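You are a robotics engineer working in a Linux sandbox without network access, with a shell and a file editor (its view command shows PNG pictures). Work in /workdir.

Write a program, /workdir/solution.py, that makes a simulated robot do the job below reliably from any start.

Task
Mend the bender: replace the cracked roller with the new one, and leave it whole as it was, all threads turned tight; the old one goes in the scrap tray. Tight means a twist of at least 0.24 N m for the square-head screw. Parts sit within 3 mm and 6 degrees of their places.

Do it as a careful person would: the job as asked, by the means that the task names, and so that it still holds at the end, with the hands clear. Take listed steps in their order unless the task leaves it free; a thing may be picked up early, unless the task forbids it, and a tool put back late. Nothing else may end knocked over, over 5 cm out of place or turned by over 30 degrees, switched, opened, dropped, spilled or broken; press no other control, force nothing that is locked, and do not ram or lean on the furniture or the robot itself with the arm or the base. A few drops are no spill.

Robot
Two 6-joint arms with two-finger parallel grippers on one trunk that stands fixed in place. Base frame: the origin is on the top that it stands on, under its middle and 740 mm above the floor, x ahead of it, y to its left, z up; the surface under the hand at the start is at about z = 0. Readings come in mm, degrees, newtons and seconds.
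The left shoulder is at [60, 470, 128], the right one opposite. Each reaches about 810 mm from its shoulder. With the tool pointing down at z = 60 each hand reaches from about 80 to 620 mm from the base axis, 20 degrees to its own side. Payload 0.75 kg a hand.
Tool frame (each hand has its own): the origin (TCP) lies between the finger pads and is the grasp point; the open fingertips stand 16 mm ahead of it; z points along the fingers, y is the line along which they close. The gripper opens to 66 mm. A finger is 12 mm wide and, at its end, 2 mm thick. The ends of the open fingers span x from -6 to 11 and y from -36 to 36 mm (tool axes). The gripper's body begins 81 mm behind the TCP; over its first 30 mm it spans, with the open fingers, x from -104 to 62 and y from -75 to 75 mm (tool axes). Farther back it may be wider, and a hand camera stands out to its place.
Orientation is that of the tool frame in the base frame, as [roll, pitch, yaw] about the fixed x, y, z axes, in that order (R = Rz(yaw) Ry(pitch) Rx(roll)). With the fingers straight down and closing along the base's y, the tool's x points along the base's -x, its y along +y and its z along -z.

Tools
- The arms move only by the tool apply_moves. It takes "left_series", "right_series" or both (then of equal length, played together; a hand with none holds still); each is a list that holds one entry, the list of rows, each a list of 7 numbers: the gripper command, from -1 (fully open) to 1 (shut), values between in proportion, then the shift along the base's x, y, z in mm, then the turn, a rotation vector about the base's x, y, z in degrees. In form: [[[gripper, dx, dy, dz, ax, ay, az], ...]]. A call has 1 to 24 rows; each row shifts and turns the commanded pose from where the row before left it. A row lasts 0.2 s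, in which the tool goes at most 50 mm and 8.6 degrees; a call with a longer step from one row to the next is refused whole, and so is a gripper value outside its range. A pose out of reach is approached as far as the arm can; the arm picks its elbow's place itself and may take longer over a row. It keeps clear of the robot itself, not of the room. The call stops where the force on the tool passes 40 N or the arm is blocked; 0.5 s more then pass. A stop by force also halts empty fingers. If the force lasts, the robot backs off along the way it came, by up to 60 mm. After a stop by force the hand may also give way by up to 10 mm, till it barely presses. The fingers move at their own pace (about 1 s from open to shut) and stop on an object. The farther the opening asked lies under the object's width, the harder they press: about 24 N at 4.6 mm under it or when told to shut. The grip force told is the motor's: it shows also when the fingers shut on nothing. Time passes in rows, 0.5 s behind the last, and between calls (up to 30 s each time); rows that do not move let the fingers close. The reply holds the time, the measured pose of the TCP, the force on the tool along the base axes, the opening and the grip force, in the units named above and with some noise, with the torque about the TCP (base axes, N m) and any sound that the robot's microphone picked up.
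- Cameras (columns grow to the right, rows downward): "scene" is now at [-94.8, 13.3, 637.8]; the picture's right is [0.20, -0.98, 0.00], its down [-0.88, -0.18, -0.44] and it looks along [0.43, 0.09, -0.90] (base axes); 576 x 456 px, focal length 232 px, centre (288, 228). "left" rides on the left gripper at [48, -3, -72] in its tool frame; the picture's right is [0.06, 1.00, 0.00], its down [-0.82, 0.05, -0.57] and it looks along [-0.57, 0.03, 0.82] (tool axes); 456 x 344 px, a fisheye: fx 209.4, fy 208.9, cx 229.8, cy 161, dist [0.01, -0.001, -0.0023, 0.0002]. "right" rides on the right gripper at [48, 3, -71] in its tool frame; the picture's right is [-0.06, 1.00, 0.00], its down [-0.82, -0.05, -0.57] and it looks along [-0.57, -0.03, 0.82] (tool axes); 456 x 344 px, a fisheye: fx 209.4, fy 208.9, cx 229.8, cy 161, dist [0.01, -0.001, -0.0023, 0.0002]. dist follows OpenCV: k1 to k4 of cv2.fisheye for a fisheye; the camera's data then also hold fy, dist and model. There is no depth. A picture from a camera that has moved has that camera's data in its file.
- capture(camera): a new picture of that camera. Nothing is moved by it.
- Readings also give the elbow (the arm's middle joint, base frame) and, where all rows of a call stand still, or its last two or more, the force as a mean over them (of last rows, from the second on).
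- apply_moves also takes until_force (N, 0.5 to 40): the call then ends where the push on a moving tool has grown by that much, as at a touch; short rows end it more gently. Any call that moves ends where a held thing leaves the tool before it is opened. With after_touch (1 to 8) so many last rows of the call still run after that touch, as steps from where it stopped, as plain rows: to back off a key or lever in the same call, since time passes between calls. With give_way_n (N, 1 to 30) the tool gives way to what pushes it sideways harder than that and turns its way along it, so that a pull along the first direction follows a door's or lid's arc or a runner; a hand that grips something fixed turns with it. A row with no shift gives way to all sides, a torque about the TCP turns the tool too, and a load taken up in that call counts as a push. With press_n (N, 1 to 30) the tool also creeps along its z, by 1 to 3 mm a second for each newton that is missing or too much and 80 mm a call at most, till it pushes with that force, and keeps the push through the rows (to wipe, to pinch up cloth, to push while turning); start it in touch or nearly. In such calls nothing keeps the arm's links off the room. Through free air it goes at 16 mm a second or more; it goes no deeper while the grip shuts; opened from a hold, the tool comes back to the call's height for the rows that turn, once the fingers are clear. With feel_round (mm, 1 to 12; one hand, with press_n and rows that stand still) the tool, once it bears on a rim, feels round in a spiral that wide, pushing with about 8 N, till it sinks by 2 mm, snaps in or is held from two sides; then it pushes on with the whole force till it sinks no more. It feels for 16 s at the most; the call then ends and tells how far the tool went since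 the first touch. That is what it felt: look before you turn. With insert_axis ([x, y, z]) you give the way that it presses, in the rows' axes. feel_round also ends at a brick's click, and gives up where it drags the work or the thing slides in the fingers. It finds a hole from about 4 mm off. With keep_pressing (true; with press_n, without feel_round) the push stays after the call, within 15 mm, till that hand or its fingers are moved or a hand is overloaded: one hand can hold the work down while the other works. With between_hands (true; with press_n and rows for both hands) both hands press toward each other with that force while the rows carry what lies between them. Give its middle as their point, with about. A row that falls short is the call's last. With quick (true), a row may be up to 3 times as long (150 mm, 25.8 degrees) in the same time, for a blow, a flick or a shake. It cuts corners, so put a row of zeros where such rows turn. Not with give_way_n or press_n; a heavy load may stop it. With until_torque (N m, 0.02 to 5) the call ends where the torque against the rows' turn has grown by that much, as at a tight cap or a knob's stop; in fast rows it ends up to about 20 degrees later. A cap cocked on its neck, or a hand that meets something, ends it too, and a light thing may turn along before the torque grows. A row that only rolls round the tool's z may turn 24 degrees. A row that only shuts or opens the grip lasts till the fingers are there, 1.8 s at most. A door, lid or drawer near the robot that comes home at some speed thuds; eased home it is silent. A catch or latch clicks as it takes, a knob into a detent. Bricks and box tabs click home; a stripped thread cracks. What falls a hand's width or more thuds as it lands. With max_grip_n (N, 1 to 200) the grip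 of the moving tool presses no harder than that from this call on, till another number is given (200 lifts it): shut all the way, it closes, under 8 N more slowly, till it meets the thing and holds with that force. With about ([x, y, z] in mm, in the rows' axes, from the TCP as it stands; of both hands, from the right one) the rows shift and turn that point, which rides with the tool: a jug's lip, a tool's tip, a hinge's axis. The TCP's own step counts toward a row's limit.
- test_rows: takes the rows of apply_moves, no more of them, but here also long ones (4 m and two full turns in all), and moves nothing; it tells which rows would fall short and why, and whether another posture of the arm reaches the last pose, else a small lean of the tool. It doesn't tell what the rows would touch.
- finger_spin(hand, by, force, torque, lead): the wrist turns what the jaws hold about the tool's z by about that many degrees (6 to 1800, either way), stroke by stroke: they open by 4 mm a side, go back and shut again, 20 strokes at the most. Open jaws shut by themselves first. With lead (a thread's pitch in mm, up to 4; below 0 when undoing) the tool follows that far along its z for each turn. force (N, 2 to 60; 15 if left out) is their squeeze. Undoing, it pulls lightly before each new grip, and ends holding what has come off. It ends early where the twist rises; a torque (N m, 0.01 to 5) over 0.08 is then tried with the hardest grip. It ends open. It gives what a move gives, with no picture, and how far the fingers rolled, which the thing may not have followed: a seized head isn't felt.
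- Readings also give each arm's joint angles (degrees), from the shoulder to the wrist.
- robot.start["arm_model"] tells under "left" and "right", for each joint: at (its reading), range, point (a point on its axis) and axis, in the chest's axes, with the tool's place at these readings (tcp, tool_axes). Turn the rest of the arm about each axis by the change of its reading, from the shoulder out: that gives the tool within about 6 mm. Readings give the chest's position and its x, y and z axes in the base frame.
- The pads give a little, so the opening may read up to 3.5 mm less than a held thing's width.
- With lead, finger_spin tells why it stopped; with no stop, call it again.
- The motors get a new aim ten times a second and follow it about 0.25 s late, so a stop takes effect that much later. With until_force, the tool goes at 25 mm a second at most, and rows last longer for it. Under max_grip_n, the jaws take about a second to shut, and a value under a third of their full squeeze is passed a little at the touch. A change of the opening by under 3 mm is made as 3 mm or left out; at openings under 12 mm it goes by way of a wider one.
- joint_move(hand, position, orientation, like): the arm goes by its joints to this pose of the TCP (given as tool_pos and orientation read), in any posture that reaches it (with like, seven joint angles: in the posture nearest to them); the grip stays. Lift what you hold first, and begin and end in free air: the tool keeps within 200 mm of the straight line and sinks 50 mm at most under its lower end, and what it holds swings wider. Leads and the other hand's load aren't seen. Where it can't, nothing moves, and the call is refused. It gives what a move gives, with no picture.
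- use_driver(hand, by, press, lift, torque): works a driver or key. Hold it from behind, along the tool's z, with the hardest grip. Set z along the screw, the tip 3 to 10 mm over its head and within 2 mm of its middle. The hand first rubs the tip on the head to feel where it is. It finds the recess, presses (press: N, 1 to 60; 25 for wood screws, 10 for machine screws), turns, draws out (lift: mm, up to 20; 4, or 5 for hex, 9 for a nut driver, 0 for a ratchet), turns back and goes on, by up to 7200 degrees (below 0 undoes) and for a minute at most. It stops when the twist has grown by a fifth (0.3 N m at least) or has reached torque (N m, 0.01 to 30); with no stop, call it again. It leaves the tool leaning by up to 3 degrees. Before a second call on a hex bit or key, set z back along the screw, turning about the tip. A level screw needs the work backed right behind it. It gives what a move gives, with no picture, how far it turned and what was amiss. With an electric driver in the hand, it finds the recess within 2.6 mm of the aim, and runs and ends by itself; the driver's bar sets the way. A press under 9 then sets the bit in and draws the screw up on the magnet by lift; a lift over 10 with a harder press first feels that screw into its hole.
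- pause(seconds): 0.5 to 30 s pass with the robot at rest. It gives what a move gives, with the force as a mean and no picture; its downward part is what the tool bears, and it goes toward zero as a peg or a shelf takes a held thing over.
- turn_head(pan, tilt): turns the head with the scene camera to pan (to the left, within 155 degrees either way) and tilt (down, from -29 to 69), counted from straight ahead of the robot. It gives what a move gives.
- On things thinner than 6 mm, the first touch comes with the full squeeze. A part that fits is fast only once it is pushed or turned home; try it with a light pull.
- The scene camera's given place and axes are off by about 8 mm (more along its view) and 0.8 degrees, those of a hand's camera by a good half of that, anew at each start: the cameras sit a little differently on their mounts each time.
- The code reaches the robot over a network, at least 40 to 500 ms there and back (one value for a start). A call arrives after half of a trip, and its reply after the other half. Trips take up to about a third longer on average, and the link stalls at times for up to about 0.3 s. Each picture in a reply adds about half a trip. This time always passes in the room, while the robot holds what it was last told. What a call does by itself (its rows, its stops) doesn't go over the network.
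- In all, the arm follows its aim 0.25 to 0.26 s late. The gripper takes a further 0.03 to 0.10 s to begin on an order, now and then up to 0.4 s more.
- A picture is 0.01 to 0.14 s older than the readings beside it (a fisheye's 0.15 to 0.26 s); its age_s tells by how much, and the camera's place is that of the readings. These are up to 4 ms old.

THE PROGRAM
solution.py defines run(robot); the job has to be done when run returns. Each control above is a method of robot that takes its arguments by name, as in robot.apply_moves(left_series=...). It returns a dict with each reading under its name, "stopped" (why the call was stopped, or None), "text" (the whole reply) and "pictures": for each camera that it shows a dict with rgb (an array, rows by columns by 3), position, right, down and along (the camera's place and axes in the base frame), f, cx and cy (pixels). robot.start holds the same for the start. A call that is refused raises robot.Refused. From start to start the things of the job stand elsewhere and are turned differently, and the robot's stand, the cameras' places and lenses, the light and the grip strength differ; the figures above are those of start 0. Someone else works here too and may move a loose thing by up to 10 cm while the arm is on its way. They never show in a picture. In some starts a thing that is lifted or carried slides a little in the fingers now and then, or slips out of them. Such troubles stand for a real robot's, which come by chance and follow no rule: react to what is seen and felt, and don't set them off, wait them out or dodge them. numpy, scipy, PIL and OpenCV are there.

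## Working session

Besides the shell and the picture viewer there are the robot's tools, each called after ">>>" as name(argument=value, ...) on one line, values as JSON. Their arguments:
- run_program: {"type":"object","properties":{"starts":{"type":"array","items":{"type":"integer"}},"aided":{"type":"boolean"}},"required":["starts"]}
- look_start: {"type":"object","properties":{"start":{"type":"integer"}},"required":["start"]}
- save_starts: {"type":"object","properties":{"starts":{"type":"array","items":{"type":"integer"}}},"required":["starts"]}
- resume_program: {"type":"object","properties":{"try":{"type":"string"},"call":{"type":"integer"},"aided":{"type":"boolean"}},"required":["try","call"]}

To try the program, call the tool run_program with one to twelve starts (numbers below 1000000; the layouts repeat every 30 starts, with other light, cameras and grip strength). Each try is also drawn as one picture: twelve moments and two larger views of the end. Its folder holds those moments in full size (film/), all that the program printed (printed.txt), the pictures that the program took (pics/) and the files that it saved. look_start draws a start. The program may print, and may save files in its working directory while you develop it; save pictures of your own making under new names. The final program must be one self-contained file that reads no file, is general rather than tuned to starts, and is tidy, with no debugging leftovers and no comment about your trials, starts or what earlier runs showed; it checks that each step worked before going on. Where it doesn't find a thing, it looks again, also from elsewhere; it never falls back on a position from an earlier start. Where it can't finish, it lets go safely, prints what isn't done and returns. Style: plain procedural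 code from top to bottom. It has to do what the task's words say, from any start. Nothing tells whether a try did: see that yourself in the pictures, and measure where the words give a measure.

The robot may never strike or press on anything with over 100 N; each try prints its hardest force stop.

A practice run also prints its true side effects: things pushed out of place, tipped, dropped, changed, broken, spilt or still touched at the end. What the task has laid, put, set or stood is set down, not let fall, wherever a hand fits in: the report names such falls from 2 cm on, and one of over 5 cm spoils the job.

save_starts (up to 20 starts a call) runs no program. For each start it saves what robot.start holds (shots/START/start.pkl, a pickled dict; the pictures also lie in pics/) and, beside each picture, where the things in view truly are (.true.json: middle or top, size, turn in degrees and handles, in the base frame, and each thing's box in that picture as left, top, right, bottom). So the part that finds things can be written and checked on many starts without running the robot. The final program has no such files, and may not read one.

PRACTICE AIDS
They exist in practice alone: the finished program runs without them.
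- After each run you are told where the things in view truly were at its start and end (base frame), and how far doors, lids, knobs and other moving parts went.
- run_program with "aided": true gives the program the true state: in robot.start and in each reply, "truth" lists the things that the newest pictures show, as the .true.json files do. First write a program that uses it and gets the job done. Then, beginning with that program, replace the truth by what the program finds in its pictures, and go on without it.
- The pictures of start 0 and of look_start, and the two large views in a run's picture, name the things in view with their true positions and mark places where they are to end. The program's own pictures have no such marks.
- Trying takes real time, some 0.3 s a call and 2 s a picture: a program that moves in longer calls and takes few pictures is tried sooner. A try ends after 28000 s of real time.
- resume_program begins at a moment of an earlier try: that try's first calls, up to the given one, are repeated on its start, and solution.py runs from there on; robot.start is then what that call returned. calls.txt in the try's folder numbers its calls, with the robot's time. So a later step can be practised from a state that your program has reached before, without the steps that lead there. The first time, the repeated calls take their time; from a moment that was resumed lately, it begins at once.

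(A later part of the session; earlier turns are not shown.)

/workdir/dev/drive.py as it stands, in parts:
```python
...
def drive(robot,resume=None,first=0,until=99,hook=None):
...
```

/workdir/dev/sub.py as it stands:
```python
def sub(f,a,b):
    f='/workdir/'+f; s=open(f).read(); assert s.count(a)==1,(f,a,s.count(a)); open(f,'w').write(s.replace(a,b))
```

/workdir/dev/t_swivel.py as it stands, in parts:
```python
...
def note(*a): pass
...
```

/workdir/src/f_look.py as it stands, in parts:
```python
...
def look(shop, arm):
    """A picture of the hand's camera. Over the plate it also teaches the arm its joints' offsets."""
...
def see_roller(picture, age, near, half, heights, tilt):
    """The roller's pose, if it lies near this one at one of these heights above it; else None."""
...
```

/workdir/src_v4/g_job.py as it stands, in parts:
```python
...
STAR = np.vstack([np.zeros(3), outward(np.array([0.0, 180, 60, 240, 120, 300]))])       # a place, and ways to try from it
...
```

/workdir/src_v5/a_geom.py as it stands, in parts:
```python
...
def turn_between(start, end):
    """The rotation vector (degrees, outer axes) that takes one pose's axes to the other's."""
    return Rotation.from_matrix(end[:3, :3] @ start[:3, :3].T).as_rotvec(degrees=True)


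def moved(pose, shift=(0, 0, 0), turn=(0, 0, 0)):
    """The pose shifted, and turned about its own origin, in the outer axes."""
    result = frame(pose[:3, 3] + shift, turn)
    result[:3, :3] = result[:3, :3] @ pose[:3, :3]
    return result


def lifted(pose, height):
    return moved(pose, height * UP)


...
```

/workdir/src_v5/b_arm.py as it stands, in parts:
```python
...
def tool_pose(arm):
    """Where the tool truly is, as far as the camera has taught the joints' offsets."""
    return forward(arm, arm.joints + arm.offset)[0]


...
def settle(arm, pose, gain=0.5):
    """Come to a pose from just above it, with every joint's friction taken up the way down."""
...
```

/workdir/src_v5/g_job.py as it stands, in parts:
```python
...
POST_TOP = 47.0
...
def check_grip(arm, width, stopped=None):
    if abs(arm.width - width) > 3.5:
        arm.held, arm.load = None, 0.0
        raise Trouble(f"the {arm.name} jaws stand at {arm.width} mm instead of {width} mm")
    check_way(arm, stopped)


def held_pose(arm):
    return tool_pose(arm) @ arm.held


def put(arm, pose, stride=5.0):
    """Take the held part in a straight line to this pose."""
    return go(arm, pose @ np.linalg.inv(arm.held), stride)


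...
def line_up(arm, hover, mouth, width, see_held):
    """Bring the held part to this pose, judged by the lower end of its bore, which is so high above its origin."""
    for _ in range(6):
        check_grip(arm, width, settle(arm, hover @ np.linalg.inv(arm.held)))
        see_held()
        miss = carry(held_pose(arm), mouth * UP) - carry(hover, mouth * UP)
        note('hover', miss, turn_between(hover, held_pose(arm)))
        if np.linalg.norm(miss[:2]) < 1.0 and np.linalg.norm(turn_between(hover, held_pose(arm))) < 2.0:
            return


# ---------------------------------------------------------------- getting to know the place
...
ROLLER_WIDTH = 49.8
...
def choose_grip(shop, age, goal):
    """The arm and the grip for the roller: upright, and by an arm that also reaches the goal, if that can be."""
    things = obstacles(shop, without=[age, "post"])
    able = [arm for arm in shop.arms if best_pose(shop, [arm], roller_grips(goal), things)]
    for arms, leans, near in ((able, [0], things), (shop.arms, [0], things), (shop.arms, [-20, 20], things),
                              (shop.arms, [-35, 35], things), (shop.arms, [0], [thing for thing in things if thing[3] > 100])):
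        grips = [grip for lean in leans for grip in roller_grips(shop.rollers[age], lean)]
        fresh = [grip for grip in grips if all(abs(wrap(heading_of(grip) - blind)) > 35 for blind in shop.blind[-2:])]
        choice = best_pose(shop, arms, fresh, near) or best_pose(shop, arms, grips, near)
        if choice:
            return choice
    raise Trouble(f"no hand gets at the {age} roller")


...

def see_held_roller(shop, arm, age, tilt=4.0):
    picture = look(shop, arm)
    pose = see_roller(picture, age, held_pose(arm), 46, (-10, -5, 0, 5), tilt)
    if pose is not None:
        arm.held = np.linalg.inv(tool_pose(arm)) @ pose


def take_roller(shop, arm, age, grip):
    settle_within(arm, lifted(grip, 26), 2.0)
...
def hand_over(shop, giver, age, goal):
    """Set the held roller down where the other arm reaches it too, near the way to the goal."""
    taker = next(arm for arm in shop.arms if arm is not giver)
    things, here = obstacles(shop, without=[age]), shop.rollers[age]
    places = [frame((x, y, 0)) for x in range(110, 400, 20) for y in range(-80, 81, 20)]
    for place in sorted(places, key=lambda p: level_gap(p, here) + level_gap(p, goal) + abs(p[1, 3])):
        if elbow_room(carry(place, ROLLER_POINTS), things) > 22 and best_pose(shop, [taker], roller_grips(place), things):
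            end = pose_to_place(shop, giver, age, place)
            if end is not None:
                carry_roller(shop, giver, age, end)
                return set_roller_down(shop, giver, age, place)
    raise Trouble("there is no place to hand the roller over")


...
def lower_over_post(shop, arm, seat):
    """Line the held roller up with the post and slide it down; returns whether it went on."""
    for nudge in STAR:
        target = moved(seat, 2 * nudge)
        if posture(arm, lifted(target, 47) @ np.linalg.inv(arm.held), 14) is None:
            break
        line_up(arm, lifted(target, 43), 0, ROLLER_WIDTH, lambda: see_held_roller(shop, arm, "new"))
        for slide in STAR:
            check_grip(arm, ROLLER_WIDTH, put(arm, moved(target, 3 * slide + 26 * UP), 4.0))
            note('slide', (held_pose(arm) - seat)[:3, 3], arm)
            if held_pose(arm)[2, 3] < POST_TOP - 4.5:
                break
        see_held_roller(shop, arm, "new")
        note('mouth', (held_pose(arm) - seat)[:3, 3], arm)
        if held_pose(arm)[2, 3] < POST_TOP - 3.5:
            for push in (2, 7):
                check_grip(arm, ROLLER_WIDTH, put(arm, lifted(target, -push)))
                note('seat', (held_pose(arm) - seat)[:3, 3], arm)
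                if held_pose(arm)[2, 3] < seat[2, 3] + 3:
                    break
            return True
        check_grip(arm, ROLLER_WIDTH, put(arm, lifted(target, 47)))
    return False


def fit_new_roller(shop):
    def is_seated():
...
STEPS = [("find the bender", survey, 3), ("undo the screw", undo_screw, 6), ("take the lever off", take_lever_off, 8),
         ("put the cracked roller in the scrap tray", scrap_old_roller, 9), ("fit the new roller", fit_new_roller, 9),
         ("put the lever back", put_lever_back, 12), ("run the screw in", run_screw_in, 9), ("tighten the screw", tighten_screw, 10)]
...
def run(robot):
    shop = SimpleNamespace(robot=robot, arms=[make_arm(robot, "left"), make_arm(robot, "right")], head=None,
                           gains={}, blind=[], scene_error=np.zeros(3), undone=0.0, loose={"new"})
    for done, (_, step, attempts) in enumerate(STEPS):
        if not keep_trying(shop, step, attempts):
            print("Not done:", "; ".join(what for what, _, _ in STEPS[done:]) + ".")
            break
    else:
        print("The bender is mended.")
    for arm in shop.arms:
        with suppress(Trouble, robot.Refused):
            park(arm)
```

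```bash
cd /workdir; python3 - <<'E'
exec(open('dev/sub.py').read())
sub('src/g_job.py','''def see_held_roller(shop, arm, age, tilt=4.0):
    picture = look(shop, arm)
    pose = see_roller(picture, age, held_pose(arm), 46, (-10, -5, 0, 5), tilt)
    if pose is not None:
        arm.held = np.linalg.inv(tool_pose(arm)) @ pose
''','''def see_held_roller(shop, arm, age, tilt=4.0):
    """Measure how the roller sits in the jaws; returns whether it shows near where it was."""
    picture = look(shop, arm)
    pose = see_roller(picture, age, held_pose(arm), 46, (-10, -5, 0, 5), tilt)
    if pose is not None:
        arm.held = np.linalg.inv(tool_pose(arm)) @ pose
    return pose is not None
''')
sub('src/g_job.py','''    """Bring the held part to this pose, judged by the lower end of its bore, which is so high above its origin."""
    for _ in range(6):
        check_grip(arm, width, settle(arm, hover @ np.linalg.inv(arm.held)))
        see_held()
''','''    """Bring the held part to this pose, judged by the lower end of its bore, which is so high above its origin.

    Returns what see_held gave last."""
    for _ in range(6):
        check_grip(arm, width, settle(arm, hover @ np.linalg.inv(arm.held)))
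        seen = see_held()
''')
sub('src/g_job.py','''np.linalg.norm(turn_between(hover, held_pose(arm))) < 2.0:
            return
''','''np.linalg.norm(turn_between(hover, held_pose(arm))) < 2.0:
            break
    return seen
''')
sub('src/g_job.py','''        line_up(arm, lifted(target, 43), 0, ROLLER_WIDTH, lambda: see_held_roller(shop, arm, "new"))
''','''        seen = line_up(arm, lifted(target, 43), 0, ROLLER_WIDTH, lambda: see_held_roller(shop, arm, "new"))
''')
sub('src/g_job.py','''        see_held_roller(shop, arm, "new")
        note('mouth', (held_pose(arm) - seat)[:3, 3], arm)
        if held_pose(arm)[2, 3] < POST_TOP - 3.5:
''','''        swivelled = not see_held_roller(shop, arm, "new") and seen
        note('mouth', (held_pose(arm) - seat)[:3, 3], arm, swivelled)
        if held_pose(arm)[2, 3] < POST_TOP - 3.5 and not swivelled:
''')
sub('src/g_job.py','''        check_grip(arm, ROLLER_WIDTH, put(arm, lifted(target, 47)))
    return False
''','''        check_grip(arm, ROLLER_WIDTH, put(arm, lifted(target, 47)))
        if swivelled:
            break
    return False
''')
E
cat >> dev/drive.py <<'E'
def misalign(mm):
    """fault injection: the first line-up over the post is off along the tool's x"""
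    global lower_over_post
    plain=lower_over_post; n=[0]
    def faulty(shop,arm,seat):
        n[0]+=1
        if n[0]==1:
            note('MISALIGN',mm); shift=mm*tool_pose(arm)[:3,0]*(1,1,0)
            global STAR
            return plain(shop,arm,moved(seat,shift))
        return plain(shop,arm,seat)
    lower_over_post=faulty
E
cat > solution.py <<'E'
exec(open('/workdir/dev/drive.py').read())
def run(robot):
    k=int(abs(robot.start['pictures']['scene']['rgb'].astype(float).sum()))
    misalign((-3.5,3.5,-5,5)[k%4])
    drive(robot,until=5)
E
```

```text
(no output)
```

>>> run_program(starts=[241,240,19,239,236,246], aided=true)

```text
start 241: the program ran to its end; ended at 400 s after 223 calls; force stops 0; side effects: none; picture: runs/050_start241/film.png
truly, at the start (base frame, mm): new roller middle [112.0, -249.0, 11.0], turned -48.0 degrees; bending lever middle [205.0, -50.0, 32.0], turned -90.0 degrees; cover disc middle [205.0, 45.0, 51.0], turned -90.0 degrees; square-head screw middle [205.0, 45.0, 55.0], turned -90.0 degrees; cracked roller middle [205.0, 45.0, 23.0], turned -90.0 degrees; bender scrap top [140.0, 223.0, 4.0], turned -69.0 degrees; box key middle [223.0, -287.0, 63.0], turned -71.0 degrees; leaflet middle [502.0, 55.0, 133.0], turned -88.0 degrees; key stand middle [223.0, -287.0, 14.0], turned -71.0 degrees; scrap tray middle [140.0, 223.0, 18.0], turned -69.0 degrees
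truly, at the end (base frame, mm): new roller middle [205.0, 45.0, 23.0], turned -61.0 degrees; bending lever middle [228.0, -53.0, 32.0], turned -119.0 degrees; cover disc middle [275.0, 31.0, 49.0], turned -118.0 degrees; square-head screw middle [275.0, 30.0, 53.0], turned -28.0 degrees; cracked roller middle [142.0, 228.0, 15.0], turned -177.0 degrees; bender scrap top [140.0, 223.0, 4.0], turned -69.0 degrees; box key middle [223.0, -287.0, 63.0], turned -71.0 degrees; key stand middle [223.0, -287.0, 14.0], turned -71.0 degrees; scrap tray middle [140.0, 223.0, 18.0], turned -69.0 degrees

start 240: the program ran to its end; ended at 337 s after 232 calls; force stops 0; side effects: none; picture: runs/050_start240/film.png
truly, at the start (base frame, mm): new roller middle [196.0, -192.0, 11.0], turned 172.0 degrees; bending lever middle [305.0, -50.0, 32.0], turned -90.0 degrees; cover disc middle [305.0, 45.0, 51.0], turned -90.0 degrees; square-head screw middle [305.0, 45.0, 55.0], turned -90.0 degrees; cracked roller middle [305.0, 45.0, 23.0], turned -90.0 degrees; bender scrap top [226.0, 261.0, 4.0], turned -97.0 degrees; box key middle [345.0, -283.0, 63.0], turned -74.0 degrees; scrap tray middle [226.0, 261.0, 18.0], turned -97.0 degrees; key stand middle [345.0, -283.0, 14.0], turned -74.0 degrees; leaflet middle [609.0, -73.0, 133.0], turned -105.0 degrees
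truly, at the end (base frame, mm): new roller middle [305.0, 45.0, 23.0], turned 120.0 degrees; bending lever middle [330.0, -52.0, 32.0], turned -119.0 degrees; cover disc middle [376.0, 32.0, 49.0], turned -118.0 degrees; square-head screw middle [376.0, 32.0, 53.0], turned -28.0 degrees; cracked roller middle [230.0, 273.0, 15.0], turned -95.0 degrees; bender scrap top [226.0, 261.0, 4.0], turned -97.0 degrees; box key middle [345.0, -283.0, 63.0], turned -74.0 degrees; scrap tray middle [226.0, 261.0, 18.0], turned -97.0 degrees; key stand middle [345.0, -283.0, 14.0], turned -74.0 degrees

start 19: the program ran to its end; ended at 300 s after 182 calls; force stops 0; side effects: none; picture: runs/050_start19/film.png
truly, at the start (base frame, mm): new roller middle [295.0, -231.0, 11.0], turned -179.0 degrees; bending lever middle [305.0, -50.0, 32.0], turned -90.0 degrees; cover disc middle [305.0, 45.0, 51.0], turned -90.0 degrees; square-head screw middle [305.0, 45.0, 55.0], turned -90.0 degrees; cracked roller middle [305.0, 45.0, 23.0], turned -90.0 degrees; bender scrap top [421.0, 279.0, 4.0], turned -91.0 degrees; box key middle [404.0, -265.0, 63.0], turned -112.0 degrees; key stand middle [404.0, -265.0, 14.0], turned -112.0 degrees; scrap tray middle [421.0, 279.0, 18.0], turned -91.0 degrees; leaflet middle [633.0, 26.0, 133.0], turned -93.0 degrees
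truly, at the end (base frame, mm): new roller middle [305.0, 45.0, 23.0], turned -163.0 degrees; bending lever middle [328.0, -54.0, 32.0], turned -119.0 degrees; cover disc middle [375.0, 31.0, 49.0], turned -114.0 degrees; square-head screw middle [375.0, 30.0, 53.0], turned -45.0 degrees; cracked roller middle [434.0, 273.0, 15.0], turned 150.0 degrees; bender scrap top [421.0, 279.0, 4.0], turned -91.0 degrees; box key middle [404.0, -265.0, 63.0], turned -112.0 degrees; key stand middle [404.0, -265.0, 14.0], turned -112.0 degrees; scrap tray middle [421.0, 279.0, 18.0], turned -91.0 degrees

start 239: the program ran to its end; ended at 327 s after 223 calls; force stops 0; side effects: none; picture: runs/050_start239/film.png
truly, at the start (base frame, mm): new roller middle [95.0, -91.0, 11.0], turned 127.0 degrees; bending lever middle [255.0, -50.0, 32.0], turned -90.0 degrees; cover disc middle [255.0, 45.0, 51.0], turned -90.0 degrees; square-head screw middle [255.0, 45.0, 55.0], turned -90.0 degrees; cracked roller middle [255.0, 45.0, 23.0], turned -90.0 degrees; bender scrap top [213.0, 288.0, 4.0], turned -117.0 degrees; scrap tray middle [213.0, 288.0, 18.0], turned -117.0 degrees; box key middle [300.0, -308.0, 63.0], turned -86.0 degrees; leaflet middle [604.0, -61.0, 133.0], turned -93.0 degrees; key stand middle [300.0, -308.0, 14.0], turned -86.0 degrees
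truly, at the end (base frame, mm): new roller middle [255.0, 45.0, 23.0], turned -167.0 degrees; bending lever middle [277.0, -54.0, 32.0], turned -119.0 degrees; cover disc middle [324.0, 30.0, 49.0], turned -117.0 degrees; square-head screw middle [323.0, 30.0, 53.0], turned -27.0 degrees; cracked roller middle [225.0, 274.0, 15.0], turned -115.0 degrees; bender scrap top [213.0, 287.0, 4.0], turned -117.0 degrees; box key middle [300.0, -308.0, 63.0], turned -86.0 degrees; key stand middle [300.0, -308.0, 14.0], turned -86.0 degrees; scrap tray middle [213.0, 287.0, 18.0], turned -117.0 degrees

start 236: the program ran to its end; ended at 294 s after 186 calls; force stops 0; side effects: none; picture: runs/050_start236/film.png
truly, at the start (base frame, mm): new roller middle [126.0, -69.0, 11.0], turned -8.0 degrees; bending lever middle [255.0, -100.0, 32.0], turned -90.0 degrees; cover disc middle [255.0, -5.0, 51.0], turned -90.0 degrees; square-head screw middle [255.0, -5.0, 55.0], turned -90.0 degrees; cracked roller middle [255.0, -5.0, 23.0], turned -90.0 degrees; bender scrap top [317.0, 256.0, 4.0], turned -60.0 degrees; box key middle [419.0, -251.0, 63.0], turned -112.0 degrees; scrap tray middle [317.0, 256.0, 18.0], turned -60.0 degrees; key stand middle [419.0, -251.0, 14.0], turned -112.0 degrees; leaflet middle [598.0, -128.0, 133.0], turned -95.0 degrees
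truly, at the end (base frame, mm): new roller middle [255.0, -5.0, 23.0], turned 52.0 degrees; bending lever middle [279.0, -102.0, 32.0], turned -118.0 degrees; cover disc middle [325.0, -18.0, 49.0], turned -118.0 degrees; square-head screw middle [324.0, -18.0, 53.0], turned -29.0 degrees; cracked roller middle [331.0, 257.0, 15.0], turned 135.0 degrees; bender scrap top [317.0, 256.0, 4.0], turned -60.0 degrees; box key middle [419.0, -251.0, 63.0], turned -112.0 degrees; scrap tray middle [317.0, 256.0, 18.0], turned -60.0 degrees; key stand middle [419.0, -251.0, 14.0], turned -112.0 degrees

start 246: the program ran to its end; ended at 515 s after 388 calls; force stops 0; side effects: none; picture: runs/050_start246/film.png
truly, at the start (base frame, mm): new roller middle [66.0, -100.0, 11.0], turned -13.0 degrees; bending lever middle [305.0, -50.0, 32.0], turned -90.0 degrees; cover disc middle [305.0, 45.0, 51.0], turned -90.0 degrees; square-head screw middle [305.0, 45.0, 55.0], turned -90.0 degrees; cracked roller middle [305.0, 45.0, 23.0], turned -90.0 degrees; bender scrap top [433.0, 220.0, 4.0], turned -100.0 degrees; box key middle [266.0, -319.0, 63.0], turned -113.0 degrees; scrap tray middle [433.0, 220.0, 18.0], turned -100.0 degrees; key stand middle [266.0, -319.0, 14.0], turned -113.0 degrees; leaflet middle [631.0, -122.0, 133.0], turned -79.0 degrees
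truly, at the end (base frame, mm): new roller middle [305.0, 45.0, 23.0], turned -151.0 degrees; bending lever middle [327.0, -53.0, 32.0], turned -119.0 degrees; cover disc middle [372.0, 30.0, 49.0], turned -120.0 degrees; square-head screw middle [372.0, 30.0, 53.0], turned -28.0 degrees; cracked roller middle [443.0, 224.0, 15.0], turned 114.0 degrees; bender scrap top [433.0, 220.0, 4.0], turned -100.0 degrees; box key middle [266.0, -319.0, 63.0], turned -113.0 degrees; key stand middle [266.0, -319.0, 14.0], turned -113.0 degrees; scrap tray middle [433.0, 220.0, 18.0], turned -100.0 degrees
Setback: the right jaws stand at 0.0 mm instead of 21.7 mm.
```

```bash
cd /workdir; for d in runs/050_*; do echo == $d; sed -n '/MISALIGN/,$p' $d/log.txt | grep -v "spot\|hover\|look n" | cut -c1-135 | sed 's/ z\[[^]]*\]//' | head -28; done
```

```text
== runs/050_start19
#164 272s MISALIGN 5
#167 276s  see new [ 2.3 -4.7 49. ] 0.60 0.81 err [ 1.4 -0.8  2. ] tilt 0.7/1
#170 280s  see new [ 2.9 -4.1 55.6] 0.62 0.81 err [ 0.8 -1.   2.6] tilt 0.7/1
#171 282s slide [-2.3  2.6 32.2] [right [307.7  46.4  65.6] h-44 F[ 2.  9. -2.] M-0.05 w49.8]
#172 283s slide [-2.1  2.8 26.8] [right [308.   46.5  60.1] h-44 F[ 0.  5. -1.] M0.02 w49.8]
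#174 284s  see new [ 0.5 -0.5 37.9] 0.60 0.71 err [ 0.8 -0.8  1.9] tilt 2.1/1
#174 284s mouth [-3.1  3.  25.9] [right [307.5  46.3  59.6] h-44 F[-1.  5. -0.] M0.02 w49.8] False
#175 287s seat [-2.7  3.2  7. ] [right [307.3  46.6  40.6] h-44 F[-3. -3.  2.] M0.02 w49.8]
#176 288s seat [-2.5  3.2  1.6] [right [307.5  46.7  35.2] h-44 F[-1.  5. 10.] M0.00 w49.8]
#180 293s  see new [ 0.4 -0.3 13.5] 0.79 0.81 err [ 0.5 -0.2  1.5] tilt 0.7/0
#182 300s END
== runs/050_start236
#160 258s MISALIGN 3.5
#163 261s  see new [ 3.6 -1.8 54.4] 0.52 0.78 err [ 0.7 -0.8  1.4] tilt 0.6/1
#166 265s  see new [ 1.1 -2.6 54.7] 0.49 0.76 err [ 1.2 -0.6  1.7] tilt 0.2/1
#169 268s  see new [ 3.6 -3.3 55.6] 0.51 0.81 err [ 0.6 -0.4  1.6] tilt 0.3/1
#172 272s  see new [ 1.5 -3.9 55.2] 0.49 0.77 err [ 0.5 -0.8  1.2] tilt 0.2/1
#175 276s  see new [ 2.3 -2.  53.7] 0.50 0.80 err [0.3 0.  1.7] tilt 0.3/1
#176 277s slide [-1.6  1.9 28. ] [right [252.6  -1.6  62.3] h-45 F[-0.  4. -1.] M-0.02 w49.1]
#178 278s  see new [ 0.2 -0.3 39. ] 0.52 0.82 err [ 0.4 -0.4  1. ] tilt 1.0/1
#178 278s mouth [-2.3  2.1 27. ] [right [252.2  -1.5  61.5] h-45 F[1. 4. 0.] M-0.04 w49.1] False
#179 281s seat [-1.9  2.2  0.8] [right [252.2  -1.4  35.3] h-45 F[0. 2. 8.] M-0.02 w49.1]
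#184 287s  see new [ 0.1 -0.5 12.8] 0.78 0.87 err [ 0.1 -0.5  0.8] tilt 0.1/0
#186 294s END
== runs/050_start239
#159 245s MISALIGN 5
#163 250s  see new [ 4.  -3.2 54.8] 0.64 0.79 err [ 0.9 -0.1  1.8] tilt 0.4/1
#164 252s slide [-0.1  0.2 30.7] [right [264.3  45.9  65.4] h-30 F[1. 1. 6.] M0.00 w48.8]
#165 253s slide [-0.1  0.3 30.6] [right [264.4  45.9  65.4] h-30 F[-5. -8.  4.] M-0.16 w48.8]
#166 254s slide [ 0.   0.2 30.1] [right [264.4  45.7  64.8] h-30 F[ 2.  7. 13.] M-0.14 w48.5]
#168 255s  see new [ 1.2 -0.3 42.5] 0.56 0.88 err [0.7 0.  1.1] tilt 15.6/18
#168 255s mouth [-3.1  2.2 30.5] [right [264.3  45.7  64.4] h-30 F[ 3.  6. 12.] M-0.09 w48.5] False
#169 257s seat [-0.8  0.  27.1] [right [261.4  46.4  60.9] h-31 F[ -9. -24.  20.] M-0.11 w48.1]
#170 259s seat [-0.8 -0.1 27. ] [right [261.4  46.4  60.7] h-30 F[ -8. -18.  27.] M-0.14 w48.1]
#174 264s  see new [ 4.8 -2.6 41.4] 0.85 0.80 err [ 1.5 -0.8  0.4] tilt 2.3/18
#184 279s  see new [ 3.9 -3.7 32.7] 0.83 0.54 err [ 1.8 -2.1 -8.4] tilt 5.1/18
#189 284s  see new [ 3.4 -1.9 34.6] 0.82 0.72 err [ 2.  -0.9 -6.6] tilt 10.3/18
#193 289s  see new [ 1.3 -0.7 40.5] 0.74 0.72 err [ 0.6 -0.2 -0.9] tilt 14.5/18
#199 297s  see new [ 0.6 -0.8 41.8] 0.60 0.67 err [-0.1 -0.3  0.5] tilt 14.9/17
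#203 301s  see new [-0.7 -0.3 61.7] 0.70 0.83 err [-0.1  0.2 -0.3] tilt 3.6/1
#206 304s  see new [-0.7  1.1 55. ] 0.77 0.89 err [ 0.4 -1.   0. ] tilt 0.5/3
#209 308s  see new [-0.3  1.2 54.6] 0.78 0.88 err [-0.3 -0.8 -0.4] tilt 0.1/2
#212 311s  see new [-0.3  0.1 56. ] 0.77 0.90 err [-0.3 -0.9  0. ] tilt 0.1/2
#213 313s slide [-0.1 -1.2 26.7] [left [261.   45.6  61.5] h134 F[ 0. -0. -1.] M0.02 w49.9]
#215 314s  see new [ 0.3 -0.7 38.4] 0.76 0.83 err [ 0.2 -0.6  0.4] tilt 1.0/2
#215 314s mouth [ 0.3 -0.7 26.4] [left [261.2  46.2  61.1] h134 F[ 0. -1. -1.] M0.04 w49.9] False
#216 316s seat [ 0.4 -0.4  0.6] [left [261.5  46.4  35.4] h135 F[-2.  3. 11.] M-0.04 w49.7]
#221 322s  see new [-0.  -0.3 12.7] 0.87 0.89 err [-0.2 -0.2  0.7] tilt 1.1/0
#223 327s END
== runs/050_start240
#173 262s MISALIGN -5
#176 266s  see new [ 4.6 -1.2 48.6] 0.66 0.85 err [-1.2  0.9  1.6] tilt 1.1/3
#177 267s slide [ 0.1  0.7 36.2] [right [312.9  42.7  70.3] h166 F[5. 9. 4.] M-0.01 w49.4]
#178 268s slide [ 0.6  1.2 36.4] [right [313.4  43.2  70.5] h166 F[-1.  0.  6.] M-0.02 w49.3]
#179 270s slide [-0.6 -1.  32.2] [right [312.1  41.   66.3] h166 F[1. 1. 2.] M-0.01 w49.1]
#180 271s slide [-0.8  0.5 32.3] [right [312.1  42.8  66.4] h166 F[ -8. -17.  -2.] M-0.01 w49.1]
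#181 272s slide [-1.4 -1.2 29.2] [right [311.5  41.   63.3] h166 F[ 7. 13.  0.] M0.02 w48.3]
#183 273s  see new [24.8 -4.6 28.8] 0.27 0.18 err [ 18.6  -3.1 -12.2] tilt 6.6/30
#183 273s mouth [-0.9 -0.1 29.2] [right [312.1  42.   63.3] h166 F[ 6. 13. -1.] M-0.01 w48.3] True
#188 279s  see new [-115.9  -40.9   14.3] 0.23 0.42 err [ 3.1  3.6 -6.4] tilt 20.6/29
#190 282s down [189.5   2.    5.9] [right [190.4   2.5  28. ] h-135 F[-0. -0.  6.] M-0.02 w48.2]
#203 298s  see new [-115.9  -37.4   -3.5] 0.85 0.87 err [ 0.3  1.8 -3.5] tilt 0.9/0
#207 303s  see new [-117.2  -38.8   -0.9] 0.76 0.93 err [-1.4  0.6 -0.9] tilt 2.0/0
#213 311s  see new [-117.8  -38.6    0.1] 0.60 0.86 err [-2.1  0.6  0.1] tilt 1.5/0
#218 318s  see new [-1.7 -1.4 62. ] 0.69 0.89 err [-2.   0.7  2. ] tilt 1.7/1
#221 321s  see new [-0.6 -0.4 54.7] 0.68 0.86 err [-1.6  0.6  1.7] tilt 0.4/2
#222 323s slide [-1.2  0.7 29.9] [right [307.9  43.7  65.5] h167 F[ 1.  1. -0.] M0.02 w48.0]
#224 324s  see new [-0.3  0.7 41. ] 0.68 0.84 err [-1.2  0.8  2. ] tilt 0.7/3
#224 324s mouth [-0.4  0.7 29. ] [right [309.1  43.7  64.6] h167 F[ 1.  1. -0.] M-0.05 w48.0] False
#225 326s seat [-1.2  0.1  1.9] [right [308.   42.9  37.6] h167 F[ 1.  1. 11.] M0.07 w48.2]
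#230 332s  see new [-0.5  0.2 13.8] 0.61 0.81 err [-0.8  0.3  1.7] tilt 1.5/0
#232 337s END
== runs/050_start241
#158 291s MISALIGN -3.5
#161 296s  see new [-2.3  0.9 55.1] 0.62 0.82 err [ 1.6 -1.   3.1] tilt 0.6/0
#164 300s  see new [-1.8  1.  54.9] 0.61 0.81 err [ 1.3 -1.   2.9] tilt 0.6/0
#168 305s  see new [-2.9  2.9 53.6] 0.64 0.81 err [ 1.  -1.1  2.6] tilt 0.2/0
#169 307s slide [-0.8  1.7 31.6] [right [203.9  53.9  64.3] h-44 F[-1.  2.  2.] M0.00 w48.9]
#170 309s slide [-1.   2.1 30.5] [right [203.8  54.3  63.1] h-44 F[-1.  5.  5.] M-0.02 w48.5]
#172 310s  see new [-1.1  2.7 40.2] 0.16 0.22 err [ 2.6 -3.2  0.1] tilt 6.8/39
#172 310s mouth [-1.4  2.1 30.1] [right [203.3  54.3  62.8] h-44 F[-1.  5.  6.] M-0.02 w48.3] True
#177 318s  see new [119.8 -65.7  59. ] 0.13 0.19 err [ 1.6  0.9 -7.1] tilt 2.1/36
#179 324s down [335.5 -19.6   5.7] [right [331.4 -17.7  26.3] h-30 F[3. 1. 5.] M-0.01 w48.1]
#192 347s  see new [123.5 -66.6   1.3] 0.86 0.78 err [-0.8  0.5  1.3] tilt 1.9/0
#196 353s  see new [123.9 -68.    3. ] 0.75 0.83 err [-0.3 -0.7  3. ] tilt 2.0/0
#203 365s  see new [124.5 -68.2   3.4] 0.59 0.64 err [ 0.3 -0.9  3.4] tilt 1.4/0
#209 376s  see new [-1.1 -2.2 59.2] 0.63 0.89 err [ 1.  -1.5  2.2] tilt 1.8/1
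#212 380s  see new [ 0.4 -0.9 53.7] 0.61 0.92 err [ 1.4 -0.8  2.7] tilt 0.1/1
#213 382s slide [ 0.5 -0.  27.2] [right [209.1  48.4  63.3] h-45 F[2. 0. 0.] M-0.02 w48.1]
#215 383s  see new [ 0.4 -0.1 39.1] 0.62 0.76 err [ 0.5 -1.1  2.1] tilt 0.5/1
#215 383s mouth [ 0.4 -0.1 27.1] [right [209.3  48.4  63. ] h-45 F[1. 1. 0.] M0.02 w48.1] False
#216 386s seat [ 1.  -0.2  2.3] [right [209.8  48.4  38.2] h-45 F[ 2.  4. 12.] M-0.06 w48.1]
#221 393s  see new [ 0.2 -0.4 14.5] 0.77 0.74 err [ 0.4 -0.2  2.5] tilt 1.6/0
#223 400s END
== runs/050_start246
#327 441s MISALIGN 3.5
#330 444s  see new [-3.9  0.7 53.7] 0.61 0.79 err [ 0.3 -0.3  0.7] tilt 0.9/2
#333 448s  see new [-3.2  2.5 53.5] 0.57 0.79 err [-0.1 -0.6  0.5] tilt 0.6/3
#334 449s slide [ 2.3 -1.5 31.1] [left [307.   46.2  65. ] h150 F[ 4. -2. 10.] M0.03 w48.0]
#335 450s slide [ 3.2 -1.5 26.2] [left [307.9  46.1  60.1] h150 F[-1.  2. -2.] M0.04 w48.0]
#337 451s  see new [ 3.2 -1.4 36. ] 0.53 0.44 err [ 4.8 -1.7 -3.1] tilt 3.6/6
#337 451s mouth [ 2.6 -1.7 27. ] [left [307.   45.9  60.9] h150 F[-2.  2. -1.] M0.03 w48.0] True
#342 457s  see new [-115.5  -46.1   20.3] 0.56 0.74 err [-0.4  1.1  1.2] tilt 4.5/5
#344 460s down [190.8  -1.    1.1] [left [192.9  -3.   22. ] h134 F[ 1. -3. 12.] M-0.05 w48.0]
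#356 474s  see new [-115.   -48.5   -0.9] 0.92 0.98 err [ 0.1  0.5 -0.9] tilt 0.5/0
#360 478s  see new [-114.6  -48.3    0.1] 0.84 0.88 err [0.4 0.7 0.1] tilt 0.2/0
#366 486s  see new [-115.   -48.2    0.9] 0.65 0.79 err [-0.   0.9  0.9] tilt 0.2/0
#371 494s  see new [-1.   1.8 59. ] 0.70 0.92 err [-0.2 -1.   0. ] tilt 1.7/1
#374 497s  see new [-1.1 -0.5 49.1] 0.62 0.88 err [0.2 0.2 1.1] tilt 1.9/2
#377 500s  see new [ 0.3 -0.1 51.7] 0.70 0.88 err [ 0.4 -0.   0.7] tilt 0.8/0
#378 502s slide [ 0.6  0.2 24.8] [right [308.1  46.   58.7] h120 F[ 7. 12. -1.] M0.01 w49.6]
#380 503s  see new [ 0.3 -1.2 36.1] 0.68 0.81 err [ 1.5 -1.   0.1] tilt 1.1/1
#380 503s mouth [ 0.4 -1.2 24.1] [right [307.9  45.   58.4] h120 F[ 7. 13. -3.] M0.01 w49.6] False
#381 504s seat [0.9 0.7 0.8] [right [308.2  46.4  35. ] h120 F[ 8. 11. -1.] M-0.02 w49.6]
#386 510s  see new [-0.4 -0.2 13. ] 0.83 0.86 err [-0.2 -0.1  1. ] tilt 1.2/0
#388 515s END
```

```bash
cd /workdir; python3 - <<'E'
exec(open('dev/sub.py').read())
sub('src/g_job.py','''swivelled = not see_held_roller(shop, arm, "new") and seen
''','''swivelled = (not see_held_roller(shop, arm, "new") and seen) or held_pose(arm)[2, 2] < np.cos(np.radians(8))
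''')
E
sed -n '/SNAP 2/,/SNAP 3/p' runs/050_start246/log.txt | cut -c1-170
```

```text
#70 124s SNAP 2
#76 134s lever match 1.2989710627375421
#76 134s  see lever [ 0.3  0.4 -0.3] 0.00 0.94 err [ 0.3  0.2 -0.8] yaw -0.2 tilt 0.1/0
#80 140s  see lever [0.1 1.2 1.1] 0.00 0.78 err [0.1 0.  0.6] yaw 0.1 tilt 1.6/0
#80 140s  see lever [ 0.4  0.5 -0.3] 0.00 0.84 err [ 0.4  0.2 -0.8] yaw -0.2 tilt 0.0/0
#80 140s  see disc [ 0.6  1.6 -0.3] 0.57 0.76 err [ 0.6  1.6 -0.8] tilt 0.0/0 screw [0. 0. 9.] 0
#89 150s  see lever [-1.3 -2.  17.2] 0.00 0.70 err [-0.7  1.1  0.6] yaw 0.3 tilt 0.7/1
#90 152s STOP apply_moves stopped in row 3 (right hand): the held thing left the tool; the commanded pose is now the measured one
#90 152s TROUBLE the right jaws stand at 0.0 mm instead of 21.7 mm ['take_lever_off:335', 'lift_lever:309', 'check_grip:16']
#98 163s lever match 1.409731643264358
#98 163s  see lever [ 0.3 -2.3 -0.1] 0.00 0.94 err [  1.3  -0.6 -11.6] yaw -0.8 tilt 0.1/6
#102 170s  see lever [-1.1  0.7  9. ] 0.00 0.83 err [-0.1 -0.2 -2.6] yaw -0.1 tilt 4.8/6
#102 170s  see disc [-1.3  1.5  9.1] 0.60 0.83 err [ 0.6  2.3 -2.5] tilt 4.8/6 screw [ 0. -1.  4.] 6
#111 179s  see lever [-2.   1.  26.6] 0.00 0.65 err [0.2 0.6 0.1] yaw 0.4 tilt 2.1/1
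#114 182s  see lever [ 68.3 -14.8  21.3] 0.00 0.61 err [ 1.4  1.  -0.2] yaw 0.2 tilt 0.5/2
#122 194s lever match 1.3110920674092061
#122 194s  see lever [ 69.4 -13.8  -0.5] 0.00 0.86 err [1.2 1.  1. ] yaw 0.0 tilt 0.1/1
#126 200s  see lever [ 69.1 -14.9  -3.4] 0.00 0.81 err [ 1.3  0.5 -1.9] yaw -0.1 tilt 1.4/1
#126 200s  see lever [ 69.5 -14.   -1. ] 0.00 0.79 err [1.4 0.8 0.5] yaw -0.0 tilt 0.2/1
#126 200s  see disc [ 68.6 -15.2  -1. ] 0.61 0.77 err [ 1.7 -0.1  0.5] tilt 0.2/1 screw [0. 0. 4.] 1
#126 200s SNAP 3
```

```bash
cd /workdir; sed -n '/SNAP 3/,/MISALIGN/p' runs/050_start246/log.txt | grep -v "spot \(tray\|key\)" | cut -c1-170
```

```text
#126 200s SNAP 3
#131 205s spot new [  68. -100.    0.] 0.0
#135 212s look n 155 jump [-4.5  1.6 -1.1]
#135 212s  see old [-0.5  0.1 11.7] 0.86 0.86 err [-0.4  0.2 -0.3] tilt 0.6/0
#139 216s  see old [-0.4  0.1 12.4] 0.76 0.81 err [-0.3  0.2  0.4] tilt 0.4/0
#145 224s  see old [-1.  -0.1 13.8] 0.45 0.76 err [-1.  -0.1  0.8] tilt 0.0/0
#152 236s  see old [135.7 176.3  30.1] 0.61 0.66 err [-0.3 -1.5  1.1] tilt 0.8/1
#154 238s see tray [431.7 221.6   0. ] 0.5520040147569445
#156 240s down [442.6 226.    4.6] [left [441.  226.4  27.9] z[ 1.7 -0.5] h-9 F[-0.  1.  8.] M0.00 w49.5]
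#163 251s spot old [445. 225.   0.] 0.0
#163 251s SNAP 4
#166 251s spot new [  68. -100.    0.] 0.0
#167 251s spot old [445. 225.   0.] 0.0
#172 259s  see new [-240.3 -142.9   -2. ] 0.82 0.96 err [-1.4  2.2 -2. ] tilt 0.9/0
#176 263s  see new [-240.6 -143.2    1.3] 0.82 0.90 err [-1.8  2.   1.3] tilt 1.0/0
#182 271s  see new [-241.4 -143.9    2.4] 0.57 0.88 err [-1.5  1.3  2.4] tilt 0.9/0
#186 277s  see new [-116.4  -48.    17.9] 0.63 0.89 err [0.4 0.1 0.9] tilt 1.0/1
#188 279s down [189.2   0.4   1.1] [right [191.    1.1  23.8] z[-0.7  0.9] h-150 F[1. 2. 8.] M-0.02 w49.6]
#195 287s spot new [190.  -2.   0.] 0.0
#196 287s spot old [445. 225.   0.] 0.0
#200 294s  see new [-118.3  -45.5   -0.9] 0.92 0.90 err [-0.2  0.6 -0.9] tilt 0.6/0
#204 298s  see new [-117.7  -45.4    0.4] 0.85 0.94 err [0.4 0.5 0.4] tilt 0.5/0
#210 305s  see new [-118.1  -45.2    1.1] 0.66 0.86 err [-0.   0.8  1.1] tilt 0.3/0
#214 309s  see new [-117.1  -47.8   17.1] 0.63 0.90 err [-0.2  0.5  1.1] tilt 1.3/1
#216 312s down [189.8   0.5   1.1] [right [191.9   1.6  24.2] z[-0.7  0.4] h-150 F[-1.  2.  8.] M-0.02 w49.5]
#223 319s spot new [190.  -2.   0.] 0.0
#224 319s spot old [445. 225.   0.] 0.0
#228 326s  see new [-117.7  -45.6   -1.2] 0.90 0.94 err [ 0.4  0.5 -1.2] tilt 0.8/0
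#231 329s  see new [-117.5  -45.4    0.2] 0.88 0.91 err [0.6 0.6 0.2] tilt 0.5/0
#237 337s  see new [-117.9  -45.2    1.1] 0.66 0.82 err [ 0.2 -0.2  1.1] tilt 0.5/0
#242 342s  see new [-117.3  -47.1   18.7] 0.65 0.85 err [0.7 0.1 1.7] tilt 1.0/0
#244 345s down [188.8  -0.2   1.4] [right [190.8   0.9  24.1] z[-0.3  0.3] h-150 F[-1. -1.  8.] M-0.04 w49.5]
#251 352s spot new [190.  -2.   0.] 0.0
#252 352s spot old [448. 228.   0.] 0.0
#256 359s  see new [-118.6  -46.1   -0.9] 0.93 0.91 err [-0.4  0.9 -0.9] tilt 1.0/0
#260 363s  see new [-118.   -46.1    0. ] 0.85 0.92 err [0.1 0.9 0. ] tilt 0.6/0
#266 370s  see new [-117.9  -46.1    1.4] 0.66 0.84 err [0.2 0.9 1.4] tilt 0.5/0
#271 376s  see new [-116.9  -47.7   17.5] 0.63 0.85 err [0.1 0.4 1.5] tilt 0.9/0
#273 378s down [189.9  -0.2   1.4] [right [190.5   0.6  23.8] z[0.2 0.1] h-135 F[-0. -0. 13.] M-0.01 w49.5]
#280 386s spot new [192.  -2.   0.] 0.0
#281 386s spot old [445. 225.   0.] 0.0
#285 392s  see new [-117.   -46.3   -1.1] 0.91 0.93 err [ 0.2  0.7 -1.1] tilt 1.0/0
#288 395s  see new [-116.8  -46.2    0.5] 0.83 0.93 err [0.4 0.9 0.5] tilt 0.8/0
#294 403s  see new [-116.8  -46.1    1.2] 0.66 0.88 err [ 0.3 -0.1  1.2] tilt 0.5/0
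#299 408s  see new [-116.   -47.7   17.9] 0.64 0.87 err [-0.1 -0.5  1.9] tilt 0.9/1
#301 411s down [189.8   0.7   1.3] [right [191.5   1.5  23.7] z[0.  0.8] h-150 F[ 0. -0. 10.] M0.12 w48.3]
#308 418s spot new [192.   0.   0.] 0.0
#309 418s spot old [445. 225.   0.] 0.0
#313 424s  see new [-117.6  -45.2    1.9] 0.87 0.77 err [-0.3  1.1  1.9] tilt 2.4/0
#317 428s  see new [-117.6  -44.6    0.3] 0.80 0.80 err [-0.5  2.1  0.2] tilt 4.1/0
#323 436s  see new [-117.8  -44.     1. ] 0.64 0.74 err [0.2 2.5 1. ] tilt 3.1/0
#327 441s  see new [-1.1  0.1 59. ] 0.59 0.79 err [-1.4 -0.1  1. ] tilt 2.0/3
#327 441s MISALIGN 3.5
```

```bash
cd /workdir; python3 - <<'E'
exec(open('dev/sub.py').read())
sub('src/g_job.py','''    for arms, leans, near in ((able, [0], things), (shop.arms, [0], things), (shop.arms, [-20, 20], things),
                              (shop.arms, [-35, 35], things), (shop.arms, [0], [thing for thing in things if thing[3] > 100])):
''','''    takers, tall = [arm for arm in able if arm is not shop.giver], [thing for thing in things if thing[3] > 100]
    for arms, leans, near in ((takers, [0], things), (able, [0], things), (shop.arms, [0], things),
                              (shop.arms, [-20, 20], things), (shop.arms, [-35, 35], things), (shop.arms, [0], tall)):
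''')
sub('src/g_job.py','''    taker = next(arm for arm in shop.arms if arm is not giver)
''','''    shop.giver, taker = giver, next(arm for arm in shop.arms if arm is not giver)
''')
sub('src/g_job.py','''gains={}, blind=[], scene_error''','''gains={}, blind=[], giver=None, scene_error''')
sub('src/g_job.py','''scrap_old_roller, 9), ("fit the new roller", fit_new_roller, 9)''','''scrap_old_roller, 12), ("fit the new roller", fit_new_roller, 12)''')
sub('dev/drive.py','gains={}, blind=[],','gains={}, blind=[], giver=None,')
E
cat > solution.py <<'E'
exec(open('/workdir/dev/drive.py').read())
def run(robot):
    drive(robot)
E
```

```text
(no output)
```

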